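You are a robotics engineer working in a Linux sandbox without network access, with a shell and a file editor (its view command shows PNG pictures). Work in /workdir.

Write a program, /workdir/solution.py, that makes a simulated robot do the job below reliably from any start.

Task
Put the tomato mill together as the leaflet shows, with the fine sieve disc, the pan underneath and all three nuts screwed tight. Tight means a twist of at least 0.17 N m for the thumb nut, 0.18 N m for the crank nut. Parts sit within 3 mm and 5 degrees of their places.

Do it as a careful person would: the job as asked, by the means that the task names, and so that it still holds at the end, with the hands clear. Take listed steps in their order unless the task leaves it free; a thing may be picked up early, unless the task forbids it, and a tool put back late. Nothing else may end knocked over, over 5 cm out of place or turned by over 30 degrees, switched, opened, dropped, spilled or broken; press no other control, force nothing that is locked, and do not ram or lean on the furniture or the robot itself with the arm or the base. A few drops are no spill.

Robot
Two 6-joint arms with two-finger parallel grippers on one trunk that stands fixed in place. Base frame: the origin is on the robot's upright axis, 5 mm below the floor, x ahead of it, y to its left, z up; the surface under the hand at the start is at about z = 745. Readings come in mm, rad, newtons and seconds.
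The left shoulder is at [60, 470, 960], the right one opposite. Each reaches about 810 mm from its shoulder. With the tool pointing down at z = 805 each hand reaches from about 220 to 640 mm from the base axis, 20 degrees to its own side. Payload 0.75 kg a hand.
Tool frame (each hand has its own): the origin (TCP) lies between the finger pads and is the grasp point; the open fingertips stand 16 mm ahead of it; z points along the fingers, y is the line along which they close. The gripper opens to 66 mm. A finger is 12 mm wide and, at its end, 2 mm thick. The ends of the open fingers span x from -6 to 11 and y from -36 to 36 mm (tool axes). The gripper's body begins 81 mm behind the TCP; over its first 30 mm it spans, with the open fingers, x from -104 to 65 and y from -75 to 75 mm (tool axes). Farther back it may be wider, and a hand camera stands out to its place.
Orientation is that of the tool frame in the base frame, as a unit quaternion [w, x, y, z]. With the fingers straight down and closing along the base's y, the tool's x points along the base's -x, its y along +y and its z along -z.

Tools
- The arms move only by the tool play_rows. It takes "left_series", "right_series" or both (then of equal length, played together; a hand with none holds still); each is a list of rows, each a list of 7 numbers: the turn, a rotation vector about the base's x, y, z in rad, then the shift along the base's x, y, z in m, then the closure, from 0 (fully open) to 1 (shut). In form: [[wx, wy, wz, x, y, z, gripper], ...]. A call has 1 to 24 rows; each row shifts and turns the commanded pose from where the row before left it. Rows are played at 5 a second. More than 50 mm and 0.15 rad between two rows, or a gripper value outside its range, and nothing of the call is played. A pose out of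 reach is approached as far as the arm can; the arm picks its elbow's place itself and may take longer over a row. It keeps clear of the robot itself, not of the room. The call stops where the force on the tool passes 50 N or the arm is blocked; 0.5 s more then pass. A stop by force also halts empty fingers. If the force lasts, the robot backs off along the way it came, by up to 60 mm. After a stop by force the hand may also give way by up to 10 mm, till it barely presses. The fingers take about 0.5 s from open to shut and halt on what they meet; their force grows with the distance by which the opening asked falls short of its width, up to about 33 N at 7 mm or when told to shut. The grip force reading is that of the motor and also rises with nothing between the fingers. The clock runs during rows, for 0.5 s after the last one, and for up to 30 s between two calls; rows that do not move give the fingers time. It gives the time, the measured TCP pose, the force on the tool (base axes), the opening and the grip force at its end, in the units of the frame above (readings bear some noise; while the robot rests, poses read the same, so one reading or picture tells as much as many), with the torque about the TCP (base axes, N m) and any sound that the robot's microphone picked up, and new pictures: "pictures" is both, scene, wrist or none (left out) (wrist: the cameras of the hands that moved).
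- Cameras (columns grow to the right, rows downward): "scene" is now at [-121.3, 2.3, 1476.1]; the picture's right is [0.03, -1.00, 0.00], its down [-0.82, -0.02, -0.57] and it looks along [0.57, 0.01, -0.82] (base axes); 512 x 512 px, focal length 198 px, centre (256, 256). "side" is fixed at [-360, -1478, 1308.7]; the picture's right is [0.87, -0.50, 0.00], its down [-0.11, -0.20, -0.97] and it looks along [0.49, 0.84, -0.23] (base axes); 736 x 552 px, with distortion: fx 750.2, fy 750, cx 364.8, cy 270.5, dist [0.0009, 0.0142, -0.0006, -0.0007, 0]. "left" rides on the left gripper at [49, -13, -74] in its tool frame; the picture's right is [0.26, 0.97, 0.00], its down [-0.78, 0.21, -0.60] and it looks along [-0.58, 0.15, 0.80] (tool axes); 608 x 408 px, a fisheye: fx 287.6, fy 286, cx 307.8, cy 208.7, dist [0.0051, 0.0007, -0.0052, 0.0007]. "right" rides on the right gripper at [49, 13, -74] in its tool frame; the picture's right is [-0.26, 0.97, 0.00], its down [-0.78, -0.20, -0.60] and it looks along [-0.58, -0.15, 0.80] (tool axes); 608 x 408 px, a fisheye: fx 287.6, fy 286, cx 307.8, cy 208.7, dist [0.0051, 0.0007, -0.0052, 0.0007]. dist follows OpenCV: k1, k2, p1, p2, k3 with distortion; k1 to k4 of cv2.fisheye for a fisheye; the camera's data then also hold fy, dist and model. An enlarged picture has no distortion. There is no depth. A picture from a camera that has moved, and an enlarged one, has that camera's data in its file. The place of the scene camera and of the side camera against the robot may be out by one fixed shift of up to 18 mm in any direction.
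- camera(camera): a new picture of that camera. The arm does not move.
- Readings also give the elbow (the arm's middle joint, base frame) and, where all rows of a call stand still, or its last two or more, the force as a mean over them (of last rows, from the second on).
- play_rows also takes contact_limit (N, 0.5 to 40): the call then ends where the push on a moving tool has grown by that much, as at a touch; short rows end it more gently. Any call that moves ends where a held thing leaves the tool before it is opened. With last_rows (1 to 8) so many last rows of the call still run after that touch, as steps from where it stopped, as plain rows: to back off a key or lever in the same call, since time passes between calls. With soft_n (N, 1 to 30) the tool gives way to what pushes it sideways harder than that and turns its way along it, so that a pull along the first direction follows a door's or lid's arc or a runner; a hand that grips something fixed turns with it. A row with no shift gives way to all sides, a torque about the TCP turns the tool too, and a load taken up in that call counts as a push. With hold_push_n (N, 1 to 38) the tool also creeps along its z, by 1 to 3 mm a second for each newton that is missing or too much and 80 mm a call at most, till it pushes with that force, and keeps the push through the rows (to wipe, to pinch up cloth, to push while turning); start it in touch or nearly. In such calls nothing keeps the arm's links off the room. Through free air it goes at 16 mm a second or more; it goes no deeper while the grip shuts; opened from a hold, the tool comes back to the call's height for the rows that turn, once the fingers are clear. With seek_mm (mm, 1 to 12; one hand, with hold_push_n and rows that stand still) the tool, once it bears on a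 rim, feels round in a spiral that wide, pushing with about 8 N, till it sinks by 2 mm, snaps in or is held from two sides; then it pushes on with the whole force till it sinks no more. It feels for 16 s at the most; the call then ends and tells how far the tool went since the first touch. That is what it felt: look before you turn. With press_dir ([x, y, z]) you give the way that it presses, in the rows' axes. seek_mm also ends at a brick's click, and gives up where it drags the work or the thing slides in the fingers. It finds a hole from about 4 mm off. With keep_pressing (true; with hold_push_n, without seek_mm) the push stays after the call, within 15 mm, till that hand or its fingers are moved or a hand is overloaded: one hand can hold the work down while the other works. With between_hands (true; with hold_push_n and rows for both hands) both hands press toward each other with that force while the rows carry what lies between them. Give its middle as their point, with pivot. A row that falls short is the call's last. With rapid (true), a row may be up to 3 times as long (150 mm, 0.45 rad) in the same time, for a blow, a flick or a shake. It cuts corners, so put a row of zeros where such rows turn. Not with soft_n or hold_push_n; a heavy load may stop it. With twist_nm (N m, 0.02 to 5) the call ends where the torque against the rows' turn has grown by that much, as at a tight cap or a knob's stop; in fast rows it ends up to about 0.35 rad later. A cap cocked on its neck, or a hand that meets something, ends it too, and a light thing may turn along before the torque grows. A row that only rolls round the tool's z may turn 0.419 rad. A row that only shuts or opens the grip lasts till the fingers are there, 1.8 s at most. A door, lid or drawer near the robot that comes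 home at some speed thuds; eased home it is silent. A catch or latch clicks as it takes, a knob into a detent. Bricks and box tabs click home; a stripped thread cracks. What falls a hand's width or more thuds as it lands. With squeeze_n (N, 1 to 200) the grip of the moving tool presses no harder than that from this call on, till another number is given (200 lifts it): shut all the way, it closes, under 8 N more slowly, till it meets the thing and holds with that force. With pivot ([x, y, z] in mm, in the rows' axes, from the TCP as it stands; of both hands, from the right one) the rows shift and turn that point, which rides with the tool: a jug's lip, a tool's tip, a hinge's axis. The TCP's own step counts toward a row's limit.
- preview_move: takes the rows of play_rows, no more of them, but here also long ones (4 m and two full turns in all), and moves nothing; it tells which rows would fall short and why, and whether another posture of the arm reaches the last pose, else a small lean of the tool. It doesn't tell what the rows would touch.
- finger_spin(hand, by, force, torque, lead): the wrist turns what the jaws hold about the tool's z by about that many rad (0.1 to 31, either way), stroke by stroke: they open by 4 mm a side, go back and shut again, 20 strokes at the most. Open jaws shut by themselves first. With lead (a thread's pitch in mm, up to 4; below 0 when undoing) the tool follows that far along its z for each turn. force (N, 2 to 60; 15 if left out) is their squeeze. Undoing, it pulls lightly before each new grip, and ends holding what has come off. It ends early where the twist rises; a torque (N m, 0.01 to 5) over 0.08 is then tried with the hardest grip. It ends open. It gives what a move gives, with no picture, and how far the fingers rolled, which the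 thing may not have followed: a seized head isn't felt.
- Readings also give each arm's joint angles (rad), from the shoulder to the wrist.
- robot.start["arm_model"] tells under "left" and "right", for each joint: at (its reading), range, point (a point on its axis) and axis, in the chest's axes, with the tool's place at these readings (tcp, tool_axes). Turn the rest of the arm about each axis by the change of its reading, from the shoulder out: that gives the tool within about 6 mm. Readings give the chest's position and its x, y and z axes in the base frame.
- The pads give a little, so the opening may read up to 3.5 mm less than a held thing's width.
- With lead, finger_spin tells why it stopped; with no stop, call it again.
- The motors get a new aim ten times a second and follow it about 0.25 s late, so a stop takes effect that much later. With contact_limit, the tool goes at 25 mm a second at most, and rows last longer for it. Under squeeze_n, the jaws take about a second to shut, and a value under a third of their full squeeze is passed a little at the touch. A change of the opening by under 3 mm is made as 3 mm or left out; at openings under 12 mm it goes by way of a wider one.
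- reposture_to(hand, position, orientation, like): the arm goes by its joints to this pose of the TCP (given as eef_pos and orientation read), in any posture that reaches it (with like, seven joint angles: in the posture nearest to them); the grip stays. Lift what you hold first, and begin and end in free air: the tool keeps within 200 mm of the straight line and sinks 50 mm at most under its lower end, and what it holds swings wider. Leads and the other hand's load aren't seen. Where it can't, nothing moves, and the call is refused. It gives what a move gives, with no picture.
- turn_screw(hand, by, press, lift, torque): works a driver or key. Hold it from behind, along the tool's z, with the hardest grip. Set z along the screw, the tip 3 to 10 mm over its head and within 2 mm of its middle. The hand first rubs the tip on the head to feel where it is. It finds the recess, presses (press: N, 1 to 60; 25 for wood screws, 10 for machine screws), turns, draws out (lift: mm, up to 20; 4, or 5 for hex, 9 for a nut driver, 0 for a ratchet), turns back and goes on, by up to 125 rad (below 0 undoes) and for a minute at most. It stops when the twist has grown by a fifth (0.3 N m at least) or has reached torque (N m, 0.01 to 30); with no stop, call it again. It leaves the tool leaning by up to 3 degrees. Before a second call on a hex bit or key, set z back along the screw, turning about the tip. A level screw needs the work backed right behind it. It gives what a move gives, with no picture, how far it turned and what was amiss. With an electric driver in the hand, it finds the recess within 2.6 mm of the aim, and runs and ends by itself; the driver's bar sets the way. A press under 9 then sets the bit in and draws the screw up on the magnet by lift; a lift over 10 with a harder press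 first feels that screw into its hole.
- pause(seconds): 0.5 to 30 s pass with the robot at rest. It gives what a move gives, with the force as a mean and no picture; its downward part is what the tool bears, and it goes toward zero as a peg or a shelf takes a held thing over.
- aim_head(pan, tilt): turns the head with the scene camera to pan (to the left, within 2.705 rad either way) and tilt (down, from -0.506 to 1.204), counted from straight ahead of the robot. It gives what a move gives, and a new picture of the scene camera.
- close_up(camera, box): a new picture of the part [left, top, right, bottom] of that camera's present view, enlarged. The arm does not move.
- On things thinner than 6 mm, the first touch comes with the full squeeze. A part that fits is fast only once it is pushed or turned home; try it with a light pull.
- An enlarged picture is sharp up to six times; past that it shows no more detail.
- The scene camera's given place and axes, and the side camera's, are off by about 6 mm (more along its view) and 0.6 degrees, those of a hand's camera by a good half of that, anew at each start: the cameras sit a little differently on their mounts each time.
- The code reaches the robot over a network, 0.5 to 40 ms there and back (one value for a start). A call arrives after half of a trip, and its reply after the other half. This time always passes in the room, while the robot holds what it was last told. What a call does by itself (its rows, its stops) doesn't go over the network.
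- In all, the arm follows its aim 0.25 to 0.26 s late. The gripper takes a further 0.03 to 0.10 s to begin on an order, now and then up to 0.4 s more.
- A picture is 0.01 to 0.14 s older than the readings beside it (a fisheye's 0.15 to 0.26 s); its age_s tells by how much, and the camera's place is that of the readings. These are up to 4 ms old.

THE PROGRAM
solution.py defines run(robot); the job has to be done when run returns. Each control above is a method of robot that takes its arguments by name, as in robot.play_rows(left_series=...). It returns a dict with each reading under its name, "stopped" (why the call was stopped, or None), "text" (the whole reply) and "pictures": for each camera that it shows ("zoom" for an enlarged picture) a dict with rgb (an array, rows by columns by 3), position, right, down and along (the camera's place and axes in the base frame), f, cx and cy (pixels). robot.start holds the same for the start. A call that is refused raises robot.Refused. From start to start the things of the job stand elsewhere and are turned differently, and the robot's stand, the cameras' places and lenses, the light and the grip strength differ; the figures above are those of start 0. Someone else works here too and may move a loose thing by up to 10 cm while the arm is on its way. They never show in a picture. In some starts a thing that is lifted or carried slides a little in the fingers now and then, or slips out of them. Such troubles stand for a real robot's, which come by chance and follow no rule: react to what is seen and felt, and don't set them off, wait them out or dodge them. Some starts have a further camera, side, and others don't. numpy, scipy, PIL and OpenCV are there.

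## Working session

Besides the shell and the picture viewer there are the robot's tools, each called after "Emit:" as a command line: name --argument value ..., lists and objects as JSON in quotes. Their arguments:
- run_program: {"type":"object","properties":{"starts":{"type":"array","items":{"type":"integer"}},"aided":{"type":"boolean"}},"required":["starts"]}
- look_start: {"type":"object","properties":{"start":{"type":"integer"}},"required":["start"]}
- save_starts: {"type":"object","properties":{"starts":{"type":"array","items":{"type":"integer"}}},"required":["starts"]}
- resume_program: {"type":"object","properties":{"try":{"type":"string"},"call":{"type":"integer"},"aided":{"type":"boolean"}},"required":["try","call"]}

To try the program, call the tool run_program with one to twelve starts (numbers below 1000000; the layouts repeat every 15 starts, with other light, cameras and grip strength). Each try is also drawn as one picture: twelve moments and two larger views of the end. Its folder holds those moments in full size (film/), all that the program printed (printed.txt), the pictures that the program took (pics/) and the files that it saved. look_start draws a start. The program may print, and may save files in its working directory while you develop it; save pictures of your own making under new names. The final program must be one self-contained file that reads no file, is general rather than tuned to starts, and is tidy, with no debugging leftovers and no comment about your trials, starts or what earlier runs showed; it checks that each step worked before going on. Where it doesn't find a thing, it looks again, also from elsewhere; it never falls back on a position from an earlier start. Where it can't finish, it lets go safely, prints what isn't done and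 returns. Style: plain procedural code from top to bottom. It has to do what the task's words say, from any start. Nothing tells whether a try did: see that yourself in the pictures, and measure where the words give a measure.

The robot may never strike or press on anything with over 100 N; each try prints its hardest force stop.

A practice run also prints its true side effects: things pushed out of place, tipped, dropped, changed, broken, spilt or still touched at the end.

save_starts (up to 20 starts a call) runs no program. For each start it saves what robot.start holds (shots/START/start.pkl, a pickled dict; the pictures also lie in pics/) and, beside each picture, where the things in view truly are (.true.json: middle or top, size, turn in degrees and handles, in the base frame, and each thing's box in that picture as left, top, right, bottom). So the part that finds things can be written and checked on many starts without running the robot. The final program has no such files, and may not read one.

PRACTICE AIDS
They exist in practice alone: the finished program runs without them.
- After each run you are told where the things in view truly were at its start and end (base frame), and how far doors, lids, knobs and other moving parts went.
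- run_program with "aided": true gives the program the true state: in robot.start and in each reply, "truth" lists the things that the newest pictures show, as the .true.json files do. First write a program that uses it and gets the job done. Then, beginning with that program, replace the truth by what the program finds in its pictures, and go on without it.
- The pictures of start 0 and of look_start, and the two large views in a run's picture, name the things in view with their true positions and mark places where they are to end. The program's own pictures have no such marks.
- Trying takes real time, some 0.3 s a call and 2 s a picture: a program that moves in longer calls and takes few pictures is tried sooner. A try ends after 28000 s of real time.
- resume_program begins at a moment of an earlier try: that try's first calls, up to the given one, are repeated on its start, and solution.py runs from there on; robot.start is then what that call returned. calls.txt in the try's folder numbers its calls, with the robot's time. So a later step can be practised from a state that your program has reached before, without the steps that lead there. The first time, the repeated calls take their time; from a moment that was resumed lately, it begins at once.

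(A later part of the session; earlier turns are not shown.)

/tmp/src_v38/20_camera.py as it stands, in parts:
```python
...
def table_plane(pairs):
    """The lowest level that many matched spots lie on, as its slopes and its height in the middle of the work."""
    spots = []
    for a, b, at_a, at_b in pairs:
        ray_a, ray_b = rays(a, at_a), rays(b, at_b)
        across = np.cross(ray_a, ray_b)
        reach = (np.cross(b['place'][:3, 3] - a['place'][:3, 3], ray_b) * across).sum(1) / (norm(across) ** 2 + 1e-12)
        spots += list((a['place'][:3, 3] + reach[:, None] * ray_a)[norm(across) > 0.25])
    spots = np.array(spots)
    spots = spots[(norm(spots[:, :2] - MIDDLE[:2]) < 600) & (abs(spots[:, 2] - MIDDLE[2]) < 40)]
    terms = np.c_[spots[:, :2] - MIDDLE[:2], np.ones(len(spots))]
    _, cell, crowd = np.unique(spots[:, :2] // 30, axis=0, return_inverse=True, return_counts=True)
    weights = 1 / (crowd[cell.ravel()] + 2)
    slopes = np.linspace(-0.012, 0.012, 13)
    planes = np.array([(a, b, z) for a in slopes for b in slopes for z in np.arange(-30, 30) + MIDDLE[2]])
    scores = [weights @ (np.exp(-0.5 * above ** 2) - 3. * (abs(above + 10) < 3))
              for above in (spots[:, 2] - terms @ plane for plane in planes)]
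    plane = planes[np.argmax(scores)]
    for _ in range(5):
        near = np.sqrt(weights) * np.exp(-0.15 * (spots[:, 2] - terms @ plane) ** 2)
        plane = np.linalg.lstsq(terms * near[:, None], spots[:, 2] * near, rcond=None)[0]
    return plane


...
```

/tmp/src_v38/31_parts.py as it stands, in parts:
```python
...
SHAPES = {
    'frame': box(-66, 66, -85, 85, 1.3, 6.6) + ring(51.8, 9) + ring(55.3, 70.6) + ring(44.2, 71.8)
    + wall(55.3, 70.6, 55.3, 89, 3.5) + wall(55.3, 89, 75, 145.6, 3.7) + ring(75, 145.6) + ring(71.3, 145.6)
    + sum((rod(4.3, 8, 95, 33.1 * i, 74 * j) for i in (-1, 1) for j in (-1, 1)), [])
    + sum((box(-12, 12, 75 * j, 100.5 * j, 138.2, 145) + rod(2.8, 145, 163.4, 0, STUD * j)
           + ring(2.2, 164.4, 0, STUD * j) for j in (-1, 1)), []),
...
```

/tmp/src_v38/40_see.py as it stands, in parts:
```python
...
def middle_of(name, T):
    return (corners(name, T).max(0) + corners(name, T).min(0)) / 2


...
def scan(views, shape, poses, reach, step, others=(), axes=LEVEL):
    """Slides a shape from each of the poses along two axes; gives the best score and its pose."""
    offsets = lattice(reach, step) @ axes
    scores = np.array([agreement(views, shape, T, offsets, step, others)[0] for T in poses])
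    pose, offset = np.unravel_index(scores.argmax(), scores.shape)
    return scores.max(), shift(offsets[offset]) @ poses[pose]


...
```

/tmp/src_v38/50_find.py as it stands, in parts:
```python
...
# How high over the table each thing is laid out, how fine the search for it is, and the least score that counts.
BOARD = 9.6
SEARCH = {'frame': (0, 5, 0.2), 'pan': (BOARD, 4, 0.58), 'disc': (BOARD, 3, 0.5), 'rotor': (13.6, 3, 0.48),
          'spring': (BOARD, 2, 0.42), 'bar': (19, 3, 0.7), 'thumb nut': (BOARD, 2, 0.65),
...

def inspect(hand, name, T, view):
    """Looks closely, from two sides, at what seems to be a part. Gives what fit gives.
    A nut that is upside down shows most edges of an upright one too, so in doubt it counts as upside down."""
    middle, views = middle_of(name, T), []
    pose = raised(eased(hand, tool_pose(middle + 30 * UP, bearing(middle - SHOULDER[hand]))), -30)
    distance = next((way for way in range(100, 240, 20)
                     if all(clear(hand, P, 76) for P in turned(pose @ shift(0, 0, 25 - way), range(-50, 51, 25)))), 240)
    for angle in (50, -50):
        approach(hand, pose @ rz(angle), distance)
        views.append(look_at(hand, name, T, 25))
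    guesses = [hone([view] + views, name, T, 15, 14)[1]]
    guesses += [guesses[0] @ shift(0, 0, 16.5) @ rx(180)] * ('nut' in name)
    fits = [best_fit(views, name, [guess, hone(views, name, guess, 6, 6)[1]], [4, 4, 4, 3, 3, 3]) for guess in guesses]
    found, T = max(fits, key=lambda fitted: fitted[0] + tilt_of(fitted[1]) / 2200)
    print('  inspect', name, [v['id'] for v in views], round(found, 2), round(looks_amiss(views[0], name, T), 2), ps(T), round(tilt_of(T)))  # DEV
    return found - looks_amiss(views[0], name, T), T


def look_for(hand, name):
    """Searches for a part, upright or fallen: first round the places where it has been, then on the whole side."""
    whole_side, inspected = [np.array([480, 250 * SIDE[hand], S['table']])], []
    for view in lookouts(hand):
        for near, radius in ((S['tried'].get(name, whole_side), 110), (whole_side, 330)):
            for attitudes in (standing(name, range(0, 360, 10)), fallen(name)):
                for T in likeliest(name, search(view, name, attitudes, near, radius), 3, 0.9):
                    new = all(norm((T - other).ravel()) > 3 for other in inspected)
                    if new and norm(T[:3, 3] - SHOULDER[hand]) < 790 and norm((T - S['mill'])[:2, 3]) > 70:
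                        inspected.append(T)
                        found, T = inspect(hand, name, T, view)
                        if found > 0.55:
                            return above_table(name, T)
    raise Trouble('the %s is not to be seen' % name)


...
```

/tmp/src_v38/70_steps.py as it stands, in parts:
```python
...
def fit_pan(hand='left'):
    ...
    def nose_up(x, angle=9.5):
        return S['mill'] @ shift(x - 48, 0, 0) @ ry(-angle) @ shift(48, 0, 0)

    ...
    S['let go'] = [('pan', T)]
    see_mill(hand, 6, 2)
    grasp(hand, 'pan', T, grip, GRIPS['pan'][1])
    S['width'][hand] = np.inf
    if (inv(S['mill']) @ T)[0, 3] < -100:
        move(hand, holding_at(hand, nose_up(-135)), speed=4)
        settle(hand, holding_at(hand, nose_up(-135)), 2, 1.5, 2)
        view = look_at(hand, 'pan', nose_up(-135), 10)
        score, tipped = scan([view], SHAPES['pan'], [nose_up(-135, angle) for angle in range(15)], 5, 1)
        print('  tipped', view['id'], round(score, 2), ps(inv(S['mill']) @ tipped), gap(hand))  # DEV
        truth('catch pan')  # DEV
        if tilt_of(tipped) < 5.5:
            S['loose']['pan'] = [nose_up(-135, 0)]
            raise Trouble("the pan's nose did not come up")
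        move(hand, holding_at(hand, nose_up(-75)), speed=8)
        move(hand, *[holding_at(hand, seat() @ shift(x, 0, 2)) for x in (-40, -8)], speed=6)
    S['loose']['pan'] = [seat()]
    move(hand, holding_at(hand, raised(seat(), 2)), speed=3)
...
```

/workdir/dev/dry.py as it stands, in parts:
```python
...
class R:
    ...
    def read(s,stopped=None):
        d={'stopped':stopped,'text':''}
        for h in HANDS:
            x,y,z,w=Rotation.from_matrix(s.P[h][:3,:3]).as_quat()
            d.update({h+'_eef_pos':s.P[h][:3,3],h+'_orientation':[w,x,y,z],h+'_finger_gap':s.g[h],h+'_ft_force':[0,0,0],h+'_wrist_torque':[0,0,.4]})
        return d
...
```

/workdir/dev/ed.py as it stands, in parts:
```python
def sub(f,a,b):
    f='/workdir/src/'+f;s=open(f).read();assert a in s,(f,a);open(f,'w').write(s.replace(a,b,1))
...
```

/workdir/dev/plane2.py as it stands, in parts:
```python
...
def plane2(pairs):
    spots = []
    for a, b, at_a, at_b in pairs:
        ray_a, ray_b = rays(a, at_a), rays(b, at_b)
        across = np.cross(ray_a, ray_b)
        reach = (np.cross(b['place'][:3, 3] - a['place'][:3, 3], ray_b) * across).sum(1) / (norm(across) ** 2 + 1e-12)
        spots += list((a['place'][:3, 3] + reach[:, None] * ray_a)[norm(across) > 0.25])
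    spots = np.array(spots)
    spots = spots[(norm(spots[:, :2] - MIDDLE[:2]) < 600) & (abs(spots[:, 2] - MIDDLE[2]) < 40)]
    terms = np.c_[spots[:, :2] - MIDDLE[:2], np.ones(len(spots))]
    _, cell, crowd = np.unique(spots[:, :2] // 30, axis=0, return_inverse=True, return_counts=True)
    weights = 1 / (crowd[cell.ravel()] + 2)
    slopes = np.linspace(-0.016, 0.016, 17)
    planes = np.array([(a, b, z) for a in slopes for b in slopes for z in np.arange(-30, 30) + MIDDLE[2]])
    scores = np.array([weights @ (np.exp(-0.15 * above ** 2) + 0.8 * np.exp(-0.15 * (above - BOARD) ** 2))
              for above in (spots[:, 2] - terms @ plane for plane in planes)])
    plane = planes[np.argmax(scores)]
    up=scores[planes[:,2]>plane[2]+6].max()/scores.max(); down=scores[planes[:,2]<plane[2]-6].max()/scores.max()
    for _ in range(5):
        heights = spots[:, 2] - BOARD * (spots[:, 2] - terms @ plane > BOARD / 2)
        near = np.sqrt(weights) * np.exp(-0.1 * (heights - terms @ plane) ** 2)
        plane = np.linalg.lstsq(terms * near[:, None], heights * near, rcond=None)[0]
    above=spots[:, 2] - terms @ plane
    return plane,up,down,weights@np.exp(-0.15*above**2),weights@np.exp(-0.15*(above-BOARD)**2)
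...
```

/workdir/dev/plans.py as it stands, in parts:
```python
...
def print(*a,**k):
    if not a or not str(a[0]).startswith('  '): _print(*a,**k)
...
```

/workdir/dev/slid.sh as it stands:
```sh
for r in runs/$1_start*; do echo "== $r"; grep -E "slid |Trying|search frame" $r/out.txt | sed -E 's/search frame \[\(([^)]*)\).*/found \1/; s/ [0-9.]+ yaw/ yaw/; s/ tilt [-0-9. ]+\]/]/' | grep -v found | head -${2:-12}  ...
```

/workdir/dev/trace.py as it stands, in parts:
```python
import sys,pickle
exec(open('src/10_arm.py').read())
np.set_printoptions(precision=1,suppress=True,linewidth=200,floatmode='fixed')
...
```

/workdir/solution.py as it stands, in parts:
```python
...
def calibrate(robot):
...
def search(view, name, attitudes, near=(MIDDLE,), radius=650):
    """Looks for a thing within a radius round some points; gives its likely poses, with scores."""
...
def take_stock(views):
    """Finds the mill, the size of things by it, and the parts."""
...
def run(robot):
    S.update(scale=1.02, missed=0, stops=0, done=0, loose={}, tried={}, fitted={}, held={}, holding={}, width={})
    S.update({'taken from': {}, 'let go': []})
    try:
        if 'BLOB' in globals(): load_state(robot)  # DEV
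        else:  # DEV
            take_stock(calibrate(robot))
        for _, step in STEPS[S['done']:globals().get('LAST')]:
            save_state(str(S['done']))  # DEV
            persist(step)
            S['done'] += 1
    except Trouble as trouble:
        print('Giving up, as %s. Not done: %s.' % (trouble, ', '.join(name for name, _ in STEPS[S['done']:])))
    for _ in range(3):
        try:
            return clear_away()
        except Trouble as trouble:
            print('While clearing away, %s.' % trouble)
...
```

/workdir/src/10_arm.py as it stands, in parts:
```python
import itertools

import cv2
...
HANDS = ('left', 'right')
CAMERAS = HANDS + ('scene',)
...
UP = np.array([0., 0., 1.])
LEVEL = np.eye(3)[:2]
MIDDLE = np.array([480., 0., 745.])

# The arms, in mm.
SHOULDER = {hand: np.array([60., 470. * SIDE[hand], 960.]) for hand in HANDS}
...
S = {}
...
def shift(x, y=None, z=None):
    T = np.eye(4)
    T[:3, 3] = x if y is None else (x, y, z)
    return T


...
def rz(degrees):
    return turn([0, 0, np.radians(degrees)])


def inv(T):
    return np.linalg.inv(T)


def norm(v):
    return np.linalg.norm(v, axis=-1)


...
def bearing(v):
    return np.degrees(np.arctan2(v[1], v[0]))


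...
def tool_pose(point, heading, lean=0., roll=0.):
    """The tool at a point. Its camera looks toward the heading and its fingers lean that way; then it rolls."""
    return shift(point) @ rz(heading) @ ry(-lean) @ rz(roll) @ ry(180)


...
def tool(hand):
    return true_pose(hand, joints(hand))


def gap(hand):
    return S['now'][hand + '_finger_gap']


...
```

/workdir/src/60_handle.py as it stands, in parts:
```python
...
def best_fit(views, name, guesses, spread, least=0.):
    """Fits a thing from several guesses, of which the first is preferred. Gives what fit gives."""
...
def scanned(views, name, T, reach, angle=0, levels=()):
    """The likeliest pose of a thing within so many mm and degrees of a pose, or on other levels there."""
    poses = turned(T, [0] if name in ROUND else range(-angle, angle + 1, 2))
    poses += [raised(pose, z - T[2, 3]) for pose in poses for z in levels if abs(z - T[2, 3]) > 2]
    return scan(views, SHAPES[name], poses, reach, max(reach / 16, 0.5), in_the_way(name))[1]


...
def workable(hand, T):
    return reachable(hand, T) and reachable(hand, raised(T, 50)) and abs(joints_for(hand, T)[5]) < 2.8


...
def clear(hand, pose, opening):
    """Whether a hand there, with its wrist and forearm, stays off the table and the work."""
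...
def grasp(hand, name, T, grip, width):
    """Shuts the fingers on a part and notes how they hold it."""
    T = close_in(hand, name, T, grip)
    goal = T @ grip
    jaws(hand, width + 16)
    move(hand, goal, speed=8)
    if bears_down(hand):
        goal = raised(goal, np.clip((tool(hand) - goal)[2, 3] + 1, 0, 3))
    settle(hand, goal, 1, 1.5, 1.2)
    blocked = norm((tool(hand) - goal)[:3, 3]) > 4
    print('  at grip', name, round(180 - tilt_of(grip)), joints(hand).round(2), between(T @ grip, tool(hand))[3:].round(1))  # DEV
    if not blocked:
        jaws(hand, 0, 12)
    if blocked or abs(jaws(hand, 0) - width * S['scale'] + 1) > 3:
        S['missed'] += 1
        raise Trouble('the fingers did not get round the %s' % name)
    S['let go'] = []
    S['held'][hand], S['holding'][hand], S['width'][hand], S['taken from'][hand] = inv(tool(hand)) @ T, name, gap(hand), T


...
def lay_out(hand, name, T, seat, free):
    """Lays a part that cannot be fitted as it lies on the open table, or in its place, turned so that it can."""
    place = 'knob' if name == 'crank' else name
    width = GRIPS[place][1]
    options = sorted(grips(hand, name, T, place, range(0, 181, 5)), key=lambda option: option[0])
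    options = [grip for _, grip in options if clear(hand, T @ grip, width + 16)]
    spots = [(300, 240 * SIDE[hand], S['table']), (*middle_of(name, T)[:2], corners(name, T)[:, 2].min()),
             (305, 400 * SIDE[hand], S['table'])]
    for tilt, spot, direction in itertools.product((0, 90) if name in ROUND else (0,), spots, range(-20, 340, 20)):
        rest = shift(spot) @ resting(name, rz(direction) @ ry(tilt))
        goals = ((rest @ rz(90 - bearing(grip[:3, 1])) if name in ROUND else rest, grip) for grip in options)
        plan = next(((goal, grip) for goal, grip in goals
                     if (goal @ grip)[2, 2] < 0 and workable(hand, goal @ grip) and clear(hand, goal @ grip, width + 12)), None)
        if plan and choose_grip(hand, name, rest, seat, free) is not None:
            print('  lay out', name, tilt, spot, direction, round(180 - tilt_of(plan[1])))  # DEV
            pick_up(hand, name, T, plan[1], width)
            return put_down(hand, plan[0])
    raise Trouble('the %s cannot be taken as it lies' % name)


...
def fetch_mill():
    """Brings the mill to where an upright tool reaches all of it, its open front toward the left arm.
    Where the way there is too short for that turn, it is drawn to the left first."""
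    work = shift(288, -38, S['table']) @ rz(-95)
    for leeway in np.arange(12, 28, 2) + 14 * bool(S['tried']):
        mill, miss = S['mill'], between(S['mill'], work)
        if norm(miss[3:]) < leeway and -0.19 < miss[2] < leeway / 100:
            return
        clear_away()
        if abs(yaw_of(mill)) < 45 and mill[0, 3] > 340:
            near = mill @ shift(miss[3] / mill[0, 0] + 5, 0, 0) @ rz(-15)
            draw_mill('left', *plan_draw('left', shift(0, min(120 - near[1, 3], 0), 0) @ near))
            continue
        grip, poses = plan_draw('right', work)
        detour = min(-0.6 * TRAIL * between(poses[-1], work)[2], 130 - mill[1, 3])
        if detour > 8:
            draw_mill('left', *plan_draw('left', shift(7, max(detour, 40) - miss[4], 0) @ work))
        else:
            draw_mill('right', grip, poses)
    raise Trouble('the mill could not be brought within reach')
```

```bash
cd /workdir && python3 - <<'E'
exec(open('dev/ed.py').read())
f='src/20_camera.py'
sub(f,'''    """The lowest level that many matched spots lie on, as its slopes and its height in the middle of the work."""''','''    """The table's slopes and its height in the middle. Most matched spots lie on it or on the boards."""''')
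sub(f,'''    scores = [weights @ (np.exp(-0.5 * above ** 2) - 3. * (abs(above + 10) < 3))''','''    scores = [weights @ (np.exp(-0.15 * above ** 2) + 0.8 * np.exp(-0.15 * (above - BOARD) ** 2))''')
sub(f,'''        near = np.sqrt(weights) * np.exp(-0.15 * (spots[:, 2] - terms @ plane) ** 2)
        plane = np.linalg.lstsq(terms * near[:, None], spots[:, 2] * near, rcond=None)[0]''','''        heights = spots[:, 2] - BOARD * (spots[:, 2] - terms @ plane > BOARD / 2)
        near = np.sqrt(weights) * np.exp(-0.1 * (heights - terms @ plane) ** 2)
        plane = np.linalg.lstsq(terms * near[:, None], heights * near, rcond=None)[0]''')
sub('src/50_find.py','BOARD = 9.6\n','')
sub('src/10_arm.py','MIDDLE = np.array([480., 0., 745.])\n','\n# The middle of the table, and how thick the boards are on which the parts lie, in mm.\nMIDDLE = np.array([480., 0., 745.])\nBOARD = 9.6\n')
E
cat dev/ed.py; sh dev/slid.sh 040 | cut -c1-200
```

```text
def sub(f,a,b):
    f='/workdir/src/'+f;s=open(f).read();assert a in s,(f,a);open(f,'w').write(s.replace(a,b,1))
def block(f,start,end,new):
    f='/workdir/src/'+f;s=open(f).read();i=s.index(start);j=s.index(end,i) if end else len(s);open(f,'w').write(s[:i]+new+s[j:])
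== runs/040_start25
70   slid left -170 [293.0 -2.6 yaw -12.7] [ 40.  17. -21.] 4.5 -0.11 [18.5, -26.1, -17.5]
71   slid [  8.   7. -18.] 4.5
98   slid left -158 [295.0 72.9 yaw -49.2] [-15.  -1. -12.] 5.6 -0.08 [-3.4, -13.1, -10.7]
99   slid [-11.   1.  -9.] 5.9
130   slid right 31 [288.0 -38.0 yaw -95.0] [ -4.  -2. -17.] 4.5 -0.19 [11.4, 14.4, -16.6]
131   slid [ -4.  -2. -17.] 4.5
546,6,2 296,8,-10 296,8,-7 296,8,-10 296,7,-10 274,74,-53 283,-40,-97 

== runs/040_start26
68 Trying again, as the left arm stopped: stopped in row 21 (left hand): the force on the tool passed its limit at 50 N (the readi
95   slid left -170 [292.7 79.6 yaw -33.3] [  4.   8. -13.] 4.3 0.23 [7.5, -15.6, -16.7]
96   slid [  0.   7. -13.] 4.3
122   slid left -144 [295.0 132.1 yaw -56.6] [ -9.   1. -10.] 5.4 -0.15 [0.5, -12.7, -13.3]
123   slid [-8.  1. -9.] 5.4
152   slid right 18 [288.0 -38.0 yaw -95.0] [ -1.  -3. -14.] 6.8 -0.23 [13.2, 15.7, -18.4]
153   slid [ -1.  -3. -14.] 6.5
180   slid right -119 [288.0 -38.0 yaw -101.6] [  7.  -7. -15.] 4.6 0.07 [-1.5, -16.6, -12.9]
181   slid [  0.  -4. -16.] 4.6
588,-4,-3 520,2,-18 292,92,-30 291,91,-29 279,135,-55 279,136,-55 279,135,-55 279,134,-55 305,-41,-113 307,-42,-113 305,-41,-113 305,-42,-113 282,-43,-103 

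== runs/040_start28
70   slid left -170 [293.0 104.4 yaw -14.0] [  5.   6. -11.] 4.6 0.09 [5.4, -12.5, -13.9]
71   slid [ -1.   5. -11.] 4.8
96   slid left -170 [295.0 155.6 yaw -38.1] [-10.  -3.  -4.] 5.4 -0.04 [-3.5, -11.0, -2.5]
97   slid [-8. -2. -2.] 5.6
127   slid right 11 [288.0 -38.0 yaw -92.6] [ -7.  -0. -13.] 4.9 -0.02 [9.5, 13.8, -14.7]
128   slid [ -5.  -2. -13.] 4.9
615,109,1 286,115,-11 287,115,-11 286,115,-11 278,155,-38 278,155,-37 277,-42,-95 

== runs/040_start31
73   slid left -170 [293.0 48.7 yaw -8.8] [ 19.  12. -17.] 4.3 0.07 [9.9, -15.3, -15.1]
74   slid [  4.   8. -17.] 4.3
99   slid left -166 [295.0 106.5 yaw -33.2] [-18.  -4.  -9.] 5.2 -0.09 [-3.7, -14.3, -8.2]
100   slid [-14.  -5.  -5.] 5.7
130   slid right 32 [288.0 -38.0 yaw -93.3] [ -6.   1. -13.] 6.7 -0.06 [12.2, 15.8, -16.3]
131   slid [ -6.   0. -13.] 6.7
156   slid right -68 [288.0 -38.0 yaw -99.6] [ -4.  -2. -16.] 4.5 0.23 [3.2, 19.4, -17.5]
157   slid [ -4.  -2. -16.] 4.5
609,83,6 294,63,-5 293,62,-4 266,104,-33 266,103,-33 293,-32,-107 293,-33,-107 293,-32,-107 282,-43,-100 

== runs/040_start4
70   slid left -162 [292.8 120.0 yaw -29.2] [  2.   7. -13.] 5.2 0.06 [6.2, -14.7, -19.8]
71   slid [ -2.   6. -13.] 5.2
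101   slid right 15 [288.0 -38.0 yaw -91.8] [ -6.  -2. -16.] 4.3 -0.11 [8.5, 12.4, -19.9]
102   slid [ -4.  -4. -16.] 4.3
618,83,-14 290,135,-25 289,134,-25 286,-42,-102 

== runs/040_start6
Traceback (most recent call last):
  File "<stdin>", line 3, in <module>
  File "<string>", line 2, in sub
FileNotFoundError: [Errno 2] No such file or directory: '/workdir/src/src/20_camera.py'
```

```bash
cd /workdir && python3 - <<'E'
exec(open('dev/ed.py').read())
f='20_camera.py'
sub(f,'''    """The lowest level that many matched spots lie on, as its slopes and its height in the middle of the work."""''','''    """The table's slopes and its height in the middle. Most matched spots lie on it or on the boards."""''')
sub(f,'''    scores = [weights @ (np.exp(-0.5 * above ** 2) - 3. * (abs(above + 10) < 3))''','''    scores = [weights @ (np.exp(-0.15 * above ** 2) + 0.8 * np.exp(-0.15 * (above - BOARD) ** 2))''')
sub(f,'''        near = np.sqrt(weights) * np.exp(-0.15 * (spots[:, 2] - terms @ plane) ** 2)
        plane = np.linalg.lstsq(terms * near[:, None], spots[:, 2] * near, rcond=None)[0]''','''        heights = spots[:, 2] - BOARD * (spots[:, 2] - terms @ plane > BOARD / 2)
        near = np.sqrt(weights) * np.exp(-0.1 * (heights - terms @ plane) ** 2)
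        plane = np.linalg.lstsq(terms * near[:, None], heights * near, rcond=None)[0]''')
sub('50_find.py','BOARD = 9.6\n','')
sub('10_arm.py','MIDDLE = np.array([480., 0., 745.])\n','\n# The middle of the table, and how thick the boards are on which the parts lie, in mm.\nMIDDLE = np.array([480., 0., 745.])\nBOARD = 9.6\n')
sub('60_handle.py',"shift(7, max(detour, 40) - miss[4], 0)","shift(20, max(detour, 40) - miss[4], 0)")
sub('50_find.py',"new and norm(T[:3, 3] - SHOULDER[hand]) < 790 and","new and within_reach(hand, middle_of(name, T)) and")
sub('50_find.py','''def inspect(hand''','''def within_reach(hand, point):
    heading = bearing(point - SHOULDER[hand])
    return any(workable(hand, tool_pose(point + 15 * UP, heading, lean)) for lean in range(-20, 61, 4))


def inspect(hand''')
E
cat dev/dry.py
```

```text
# dry run: perfect robot, perfect vision; catches code errors and reach problems
import io,contextlib
exec(open('/workdir/dev/off.py').read())
def save_state(*a):pass
trace=truth=save_state
W=[0];EXT={}
class R:
    class Refused(Exception):pass
    def __init__(s): s.P={h:parked(h) for h in HANDS};s.g=dict.fromkeys(HANDS,66.);s.start=s.read();s.n=0
    def read(s,stopped=None):
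        d={'stopped':stopped,'text':''}
        for h in HANDS:
            x,y,z,w=Rotation.from_matrix(s.P[h][:3,:3]).as_quat()
            d.update({h+'_eef_pos':s.P[h][:3,3],h+'_orientation':[w,x,y,z],h+'_finger_gap':s.g[h],h+'_ft_force':[0,0,0],h+'_wrist_torque':[0,0,.4]})
        return d
    def play_rows(s,**k):
        s.n+=1
        for h in HANDS:
            for r in k.get(h+'_series',[]):
                assert len(k[h+'_series'])<=24
                if 'twist_nm' in k and k['twist_nm']<.2 and sys._getframe(4).f_locals.get('left',9)<1.2: return s.read('torque')
                s.P[h]=stepped(s.P[h],np.array(r[:6])*[1,1,1,1e3,1e3,1e3]);q=inverse(h,s.P[h])
                if q[2]<.35 or abs(q[5])>3 or q[4]<.25 or q[4]>2.2 or abs(q[3])>2.4: EXT[(S['done'],h)]=q.round(2)
                if r[6]<1: s.g[h]=66*(1-r[6])
                elif 'squeeze_n' in k:
                    f=sys._getframe(4);n=f.f_code.co_name
                    s.g[h]=f.f_locals['width'] if n=='grasp' else 5.5 if n=='draw_mill' else 21
        return s.read()
def look(c,p,r): return {"id":0,"place":shift(0,0,2000)}
def find_mill(): pass
def scan(v,sh,poses,*a): return 1,poses[0 if len(poses)==180 else len(poses)//2]
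def fit(v,sh,T,*a,**k): return .9,(raised(T,-1.5) if sh is SHAPES['pan'] and norm((T-S['mill'])[:2,3])<5 else T)
PATIENCE=1
_cg=choose_grip;G=[]
def choose_grip(hand,name,T,seat,free):
    g=_cg(hand,name,T,seat,free);G.append('%s %d %.2f'%(name[:2]+name[-1],round(180-tilt_of(g)),joints_for(hand,T@g)[2]) if g is not None else name+' NONE');return g

_dm=draw_mill
def _dm2(h,g,P):
    _dm(h,g,P);S['mill']=P[-1];a=on_rim(h,P[0]@g)
    G.append('%s %d(t%d q4 %.1f %.1f)->%d,%d,%d'%(h[0],bearing(g[:3,3]),180-tilt_of(a),joints_for(h,a)[4],joints_for(h,P[-1]@g)[4],*P[-1][:2,3],yaw_of(P[-1])))
draw_mill=_dm2
import os
if os.environ.get('F'): STEPS=(('f',lambda:None),)
_lower=lower
def lower(h,T): _lower(h,T);move(h,holding_at(h,T));return 0
for st in map(int,sys.argv[1:] or range(15)):
    def calibrate(robot):
        S.update(robot=robot,now=robot.start,closure=dict.fromkeys(HANDS,0.),base=dict.fromkeys(CAMERAS,np.eye(4)),offsets=dict.fromkeys(HANDS,np.zeros(6)),lag={h:np.zeros(6) for h in HANDS})
    def take_stock(v):
        for t in truths(st):
            if t['name'] in NAMES: S['loose'].setdefault(NAMES[t['name']],[]).append(true_T(t))
        S['mill']=S['loose']['frame'][0];S['table']=S['mill'][2,3]
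    slack=lambda q:np.zeros((2,6))
    EXT.clear();r=R();b=io.StringIO()
    with contextlib.redirect_stdout(b): run(r)
    print(st,' | '.join(G));G.clear()
    if EXT or 'Try' in b.getvalue(): print(st,r.n,[l for l in b.getvalue().split('\n') if l[:3] in('Try','Whi')],EXT)
```

```bash
cd /workdir && sed -n '1,/^_lower=lower/p' dev/dry.py > /tmp/dry_reach.py && cat >> /tmp/dry_reach.py <<'E'
slack=lambda q:np.zeros((2,6))
def hone(v,n,T,*a): return .9,T
def looks_amiss(*a): return 0
S.update(scale=1.02, missed=0, stops=0, done=0, loose={}, tried={}, fitted={}, held={}, holding={}, width={})
S.update({'taken from': {}, 'let go': []},table=740,mill=shift(288,-38,740)@rz(-95))
for hand in HANDS:
  for x in range(800,180,-60):
    line=''
    for y in range(660,-661,-60):
        robot=R()
        S.update(robot=robot,now=robot.start,closure=dict.fromkeys(HANDS,0.),base=dict.fromkeys(CAMERAS,np.eye(4)),offsets=dict.fromkeys(HANDS,np.zeros(6)),lag={h:np.zeros(6) for h in HANDS})
        T=shift(x,y,740);EXT.clear()
        if not within_reach(hand,middle_of('thumb nut',T)): line+=' .';continue
        try:
            with contextlib.redirect_stdout(io.StringIO()): inspect(hand,'thumb nut',T,None)
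            line+=' e' if EXT else ' o'
        except Trouble as e: line+=' X'
    print(hand,x,line)
E
(python3 /tmp/dry_reach.py > /tmp/reach.txt 2>&1 & python3 dev/dry.py 2>&1 | cut -c1-330; wait; cat /tmp/reach.txt)
```

```text
0 l -170(t22 q4 1.1 1.1)->292,17,-13 | l -171(t22 q4 1.1 0.6)->308,74,-49 | r 19(t28 q4 1.1 0.9)->288,-38,-94 | dic 0 1.47 | ror 20 1.05 | spg 5 1.00 | bar 0 1.35 | tht 0 1.34 | tht 0 1.61 | crk 5 1.01 | crt 0 1.81
1 l -170(t26 q4 0.9 1.1)->292,51,-9 | l -178(t21 q4 1.0 0.6)->308,98,-40 | r 11(t33 q4 1.0 0.8)->288,-38,-93 | dic 0 1.58 | ror 30 1.04 | spg 15 1.03 | bar 0 1.12 | tht 0 1.10 | tht 0 1.41 | crk 15 1.04 | crt 0 1.66
2 l -170(t23 q4 1.0 0.9)->292,82,-17 | l -173(t21 q4 0.9 0.5)->308,122,-44 | r 7(t32 q4 0.9 0.7)->288,-38,-95 | dic 0 1.65 | ror 30 0.99 | spg 25 0.98 | bar 0 1.06 | tht 0 1.24 | tht 0 1.43 | crk 20 0.92 | crt 0 1.56
3 l -170(t22 q4 1.1 1.0)->293,35,-14 | l -172(t22 q4 1.0 0.6)->308,82,-46 | r 16(t29 q4 1.1 0.8)->288,-38,-95 | dic 0 1.54 | ror 10 1.04 | spg 0 1.01 | bar 0 1.56 | tht 0 1.60 | tht 0 1.80 | crk 0 1.07 | crt 0 1.96
4 l -162(t24 q4 0.9 0.8)->292,120,-29 | r 17(t46 q4 0.8 0.9)->288,-38,-92 | dic 0 1.33 | ror 25 0.98 | spg 15 1.03 | bar 0 1.19 | tht 0 1.22 | tht 0 1.48 | crk 10 0.90 | crt 0 1.69
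5 l -170(t36 q4 0.7 1.1)->292,-35,-22 | l -149(t21 q4 1.3 0.7)->308,38,-66 | r 12(t21 q4 1.2 0.8)->288,-38,-95 | dic 0 1.10 | ror 0 1.11 | spg 0 1.36 | bar 0 1.79 | tht 0 1.80 | tht 0 2.01 | crk 0 1.40 | crt 0 2.18
6 l -170(t24 q4 1.0 1.1)->292,38,-9 | l -176(t22 q4 1.0 0.6)->308,90,-43 | r 14(t30 q4 1.0 0.8)->288,-38,-94 | dic 0 1.54 | ror 30 1.00 | spg 25 0.95 | bar 0 1.08 | tht 0 1.29 | tht 0 1.45 | crk 20 0.91 | crt 0 1.56
7 l -160(t21 q4 1.2 1.1)->292,97,-4 | l 174(t21 q4 0.9 0.5)->308,137,-32 | r 6(t41 q4 0.8 0.7)->288,-38,-92 | dic 0 1.98 | ror 50 0.88 | spg 40 0.90 | bar 40 0.87 | tht 10 1.00 | tht 0 1.00 | crank NONE | crk 0 2.12 | crk 0 2.12 | crt 0 1.21
7 824 ['Trying again, as the crank had to be laid out anew.'] {}
8 l -170(t24 q4 1.0 1.0)->292,10,-20 | l -165(t22 q4 1.0 0.6)->308,63,-54 | r 12(t22 q4 1.2 0.8)->288,-38,-94 | dic 0 1.37 | ror 15 1.06 | spg 5 1.03 | bar 0 1.48 | tht 0 1.53 | tht 0 1.74 | crk 0 0.95 | crt 0 1.91
9 l -160(t22 q4 1.2 1.0)->292,74,-18 | l -172(t22 q4 0.9 0.6)->308,114,-45 | r 8(t30 q4 0.9 0.7)->288,-38,-95 | dic 0 1.62 | ror 25 1.01 | spg 15 1.02 | bar 0 1.22 | tht 0 1.28 | tht 0 1.52 | crk 10 0.90 | crt 0 1.71
10 l -170(t29 q4 0.9 1.1)->292,-2,-12 | l -159(t22 q4 1.2 0.7)->308,65,-54 | r 13(t23 q4 1.2 0.8)->288,-38,-94 | dic 0 1.29 | ror 20 0.95 | spg 15 1.03 | bar 0 1.29 | tht 0 1.39 | tht 0 1.59 | crk 10 0.94 | crt 0 1.74
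11 l -170(t36 q4 0.7 1.0)->292,13,-18 | l -167(t22 q4 1.0 0.6)->308,67,-52 | r 21(t26 q4 1.1 0.9)->288,-38,-95 | dic 0 1.24 | ror 10 1.07 | spg 0 1.11 | bar 0 1.57 | tht 0 1.58 | tht 0 1.80 | crk 0 1.15 | crt 0 1.99
12 l -170(t33 q4 0.8 0.9)->292,75,-17 | l -173(t21 q4 0.9 0.6)->308,115,-44 | r 7(t30 q4 1.0 0.8)->288,-38,-94 | dic 0 1.37 | ror 25 0.98 | spg 15 1.05 | bar 0 1.22 | tht 0 1.24 | tht 0 1.51 | crk 10 0.94 | crt 0 1.72
13 l -170(t24 q4 1.0 0.9)->292,102,-13 | l -176(t21 q4 0.9 0.6)->308,142,-41 | r 5(t36 q4 0.8 0.7)->288,-38,-94 | dic 0 1.54 | ror 30 0.99 | spg 20 1.02 | bar 0 1.10 | tht 15 1.08 | tht 0 1.43 | crk 15 0.92 | crt 0 1.63
14 l -160(t22 q4 1.2 1.0)->292,87,-20 | l -170(t21 q4 0.9 0.5)->308,127,-47 | r 10(t32 q4 0.9 0.7)->288,-38,-95 | dic 0 1.53 | ror 35 1.04 | spg 25 1.02 | bar 0 1.00 | tht 0 1.10 | tht 0 1.35 | crk 20 0.93 | crt 0 1.54
left 800  . . . . . . . . . . . . . . . . . . . . . . .
left 740  o o o o o o o . . . . . . . . . . . . . . . .
left 680  o o o o o o o o o o . . . . . . . . . . . . .
left 620  o o o o o o o o o o o . . . . . . . . . . . .
left 560  o o o o o o o o o o o o . . . . . . . . . . .
left 500  o o o o o o o o o o o o o . . . . . . . . . .
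left 440  o o o o o o o o o o o o o o . . . . . . . . .
left 380  o o o o o o o o o o o o o o . . . . . . . . .
left 320  o o o o o o o o o o o o o o o . . . . . . . .
left 260  o o o o o o o o o o o o o o o . . . . . . . .
left 200  o o o o o o o o o o o o o o o . . . . . . . .
right 800  . . . . . . . . . . . . . . . . . . . . . . .
right 740  . . . . . . . . . . . . . . . . o o o o o o o
right 680  . . . . . . . . . . . . . o o o o o o o o o o
right 620  . . . . . . . . . . . . o o o o o o o o o o o
right 560  . . . . . . . . . . . o o o o o o o o o o o o
right 500  . . . . . . . . . . o o o o o o o o o o o o o
right 440  . . . . . . . . . o o o o o o o o o o o o o o
right 380  . . . . . . . . . o o o o o o o o o o o o o o
right 320  . . . . . . . . o o o o o o o o o o o o o o o
right 260  . . . . . . . . o o o o o o o o o o o o o o o
right 200  . . . . . . . . o o o o o o o o o o o o o o o
```

```bash
cd /workdir && cat > dev/final.py <<'E'
import glob,re,sys
s=''.join(open(f).read() for f in sorted(glob.glob('/workdir/src/[0-8]*.py')))
s=''.join(l for l in s.splitlines(True) if not l.rstrip().endswith('# DEV'))
for a,b in (("            take_stock(calibrate(robot))","        take_stock(calibrate(robot))"),("STEPS[S['done']:globals().get('LAST')]","STEPS")):
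    assert a in s,a
    s=s.replace(a,b)
out=sys.argv[1] if len(sys.argv)>1 else '/workdir/solution.py'
open(out,'w').write(s)
compile(s,out,'exec')
for i,l in enumerate(s.splitlines()):
    if len(l)>120 or re.search(r'DEV|truth|trace|save_state|globals|\bps\(',l): print(i+1,len(l),l)
print(len(s.splitlines()),'lines')
E
python3 dev/final.py /tmp/final.py
```

```text
734 122             x, y, z = (np.add.outer(*pair) for pair in zip((offsets @ view['place'][:3, :3]).T.astype(np.float32), local))
826 123         poses = [shift(middle + sight * depth) @ turn(vector) @ shift(-middle) @ T for vector in turns for depth in depths]
1059 123     found, T = best_fit(views, 'frame', [S['mill'], scanned(views, 'frame', S['mill'], 6)], [0.01, 0.01, 0.01, 2, 2, 0.01])
1219 126     hovers = [pose for pose in hovers if workable(hand, pose @ shift(0, 0, -70)) and clear(hand, pose @ shift(0, 0, -50), 76)]
1252 122     S['held'][hand], S['holding'][hand], S['width'][hand], S['taken from'][hand] = inv(tool(hand)) @ T, name, gap(hand), T
1274 128                      if (goal @ grip)[2, 2] < 0 and workable(hand, goal @ grip) and clear(hand, goal @ grip, width + 12)), None)
1322 124     """Lowers the held part from a height onto its seat. Where it catches, lifts it, looks again and aims a little aside."""
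1727 lines
```

```bash
cd /workdir && python3 - <<'E'
exec(open('dev/ed.py').read())
sub('40_see.py','''            x, y, z = (np.add.outer(*pair) for pair in zip((offsets @ view['place'][:3, :3]).T.astype(np.float32), local))
''','''            shifts = (offsets @ view['place'][:3, :3]).T.astype(np.float32)
            x, y, z = (np.add.outer(*pair) for pair in zip(shifts, local))
''')
sub('40_see.py','''shift(-middle) @ T for vector in turns for depth in depths]''','''shift(-middle) @ T
                 for vector in turns for depth in depths]''')
f='60_handle.py'
sub(f,'''    found, T = best_fit(views, 'frame', [S['mill'], scanned(views, 'frame', S['mill'], 6)], [0.01, 0.01, 0.01, 2, 2, 0.01])
''','''    guesses = [S['mill'], scanned(views, 'frame', S['mill'], 6)]
    found, T = best_fit(views, 'frame', guesses, [0.01, 0.01, 0.01, 2, 2, 0.01])
''')
sub(f,'''    hovers = [pose for pose in hovers if workable(''','''    hovers = [pose for pose in hovers
              if workable(''')
sub(f,'''    S['let go'] = []
    S['held'][hand], S['holding'][hand], S['width'][hand], S['taken from'][hand] = inv(tool(hand)) @ T, name, gap(hand), T
''','''    S['held'][hand], S['holding'][hand], S['width'][hand] = inv(tool(hand)) @ T, name, gap(hand)
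    S['taken from'][hand], S['let go'] = T, []
''')
sub(f,'''        plan = next(((goal, grip) for goal, grip in goals
                     if (goal @ grip)[2, 2] < 0 and workable(hand, goal @ grip) and clear(hand, goal @ grip, width + 12)), None)''','''        plan = next(((goal, grip) for goal, grip in goals if (goal @ grip)[2, 2] < 0
                     and workable(hand, goal @ grip) and clear(hand, goal @ grip, width + 12)), None)''')
sub(f,'Where it catches, lifts it, looks again and aims a little aside.','Where it catches, lifts it, looks again and aims aside.')
sub('70_steps.py','''        score, tipped = scan([view], SHAPES['pan'], [nose_up(-135, angle) for angle in range(15)], 5, 1)
        print('  tipped', view['id'], round(score, 2), ps''','''        tipped = scan([view], SHAPES['pan'], [nose_up(-135, angle) for angle in range(15)], 5, 1)[1]
        print('  tipped', view['id'], ps''')
sub('10_arm.py','import itertools\n','''"""Puts the tomato mill together as its leaflet shows.

The arms and cameras are calibrated against each other, and things are measured by fitting their edges to pictures.
The mill is drawn within reach of both arms; then each part is fitted and checked. The steps are listed at the end.
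"""
import itertools
''')
E
python3 dev/final.py /tmp/final.py; sh dev/build.sh dev/full.py; rm -rf /tmp/src_v41; cp -r src /tmp/src_v41; df -h /workdir | tail -1; du -sh runs
```

```text
1736 lines
/dev/vda        252G  9.6G   72G  12% /
8.1G	runs
```

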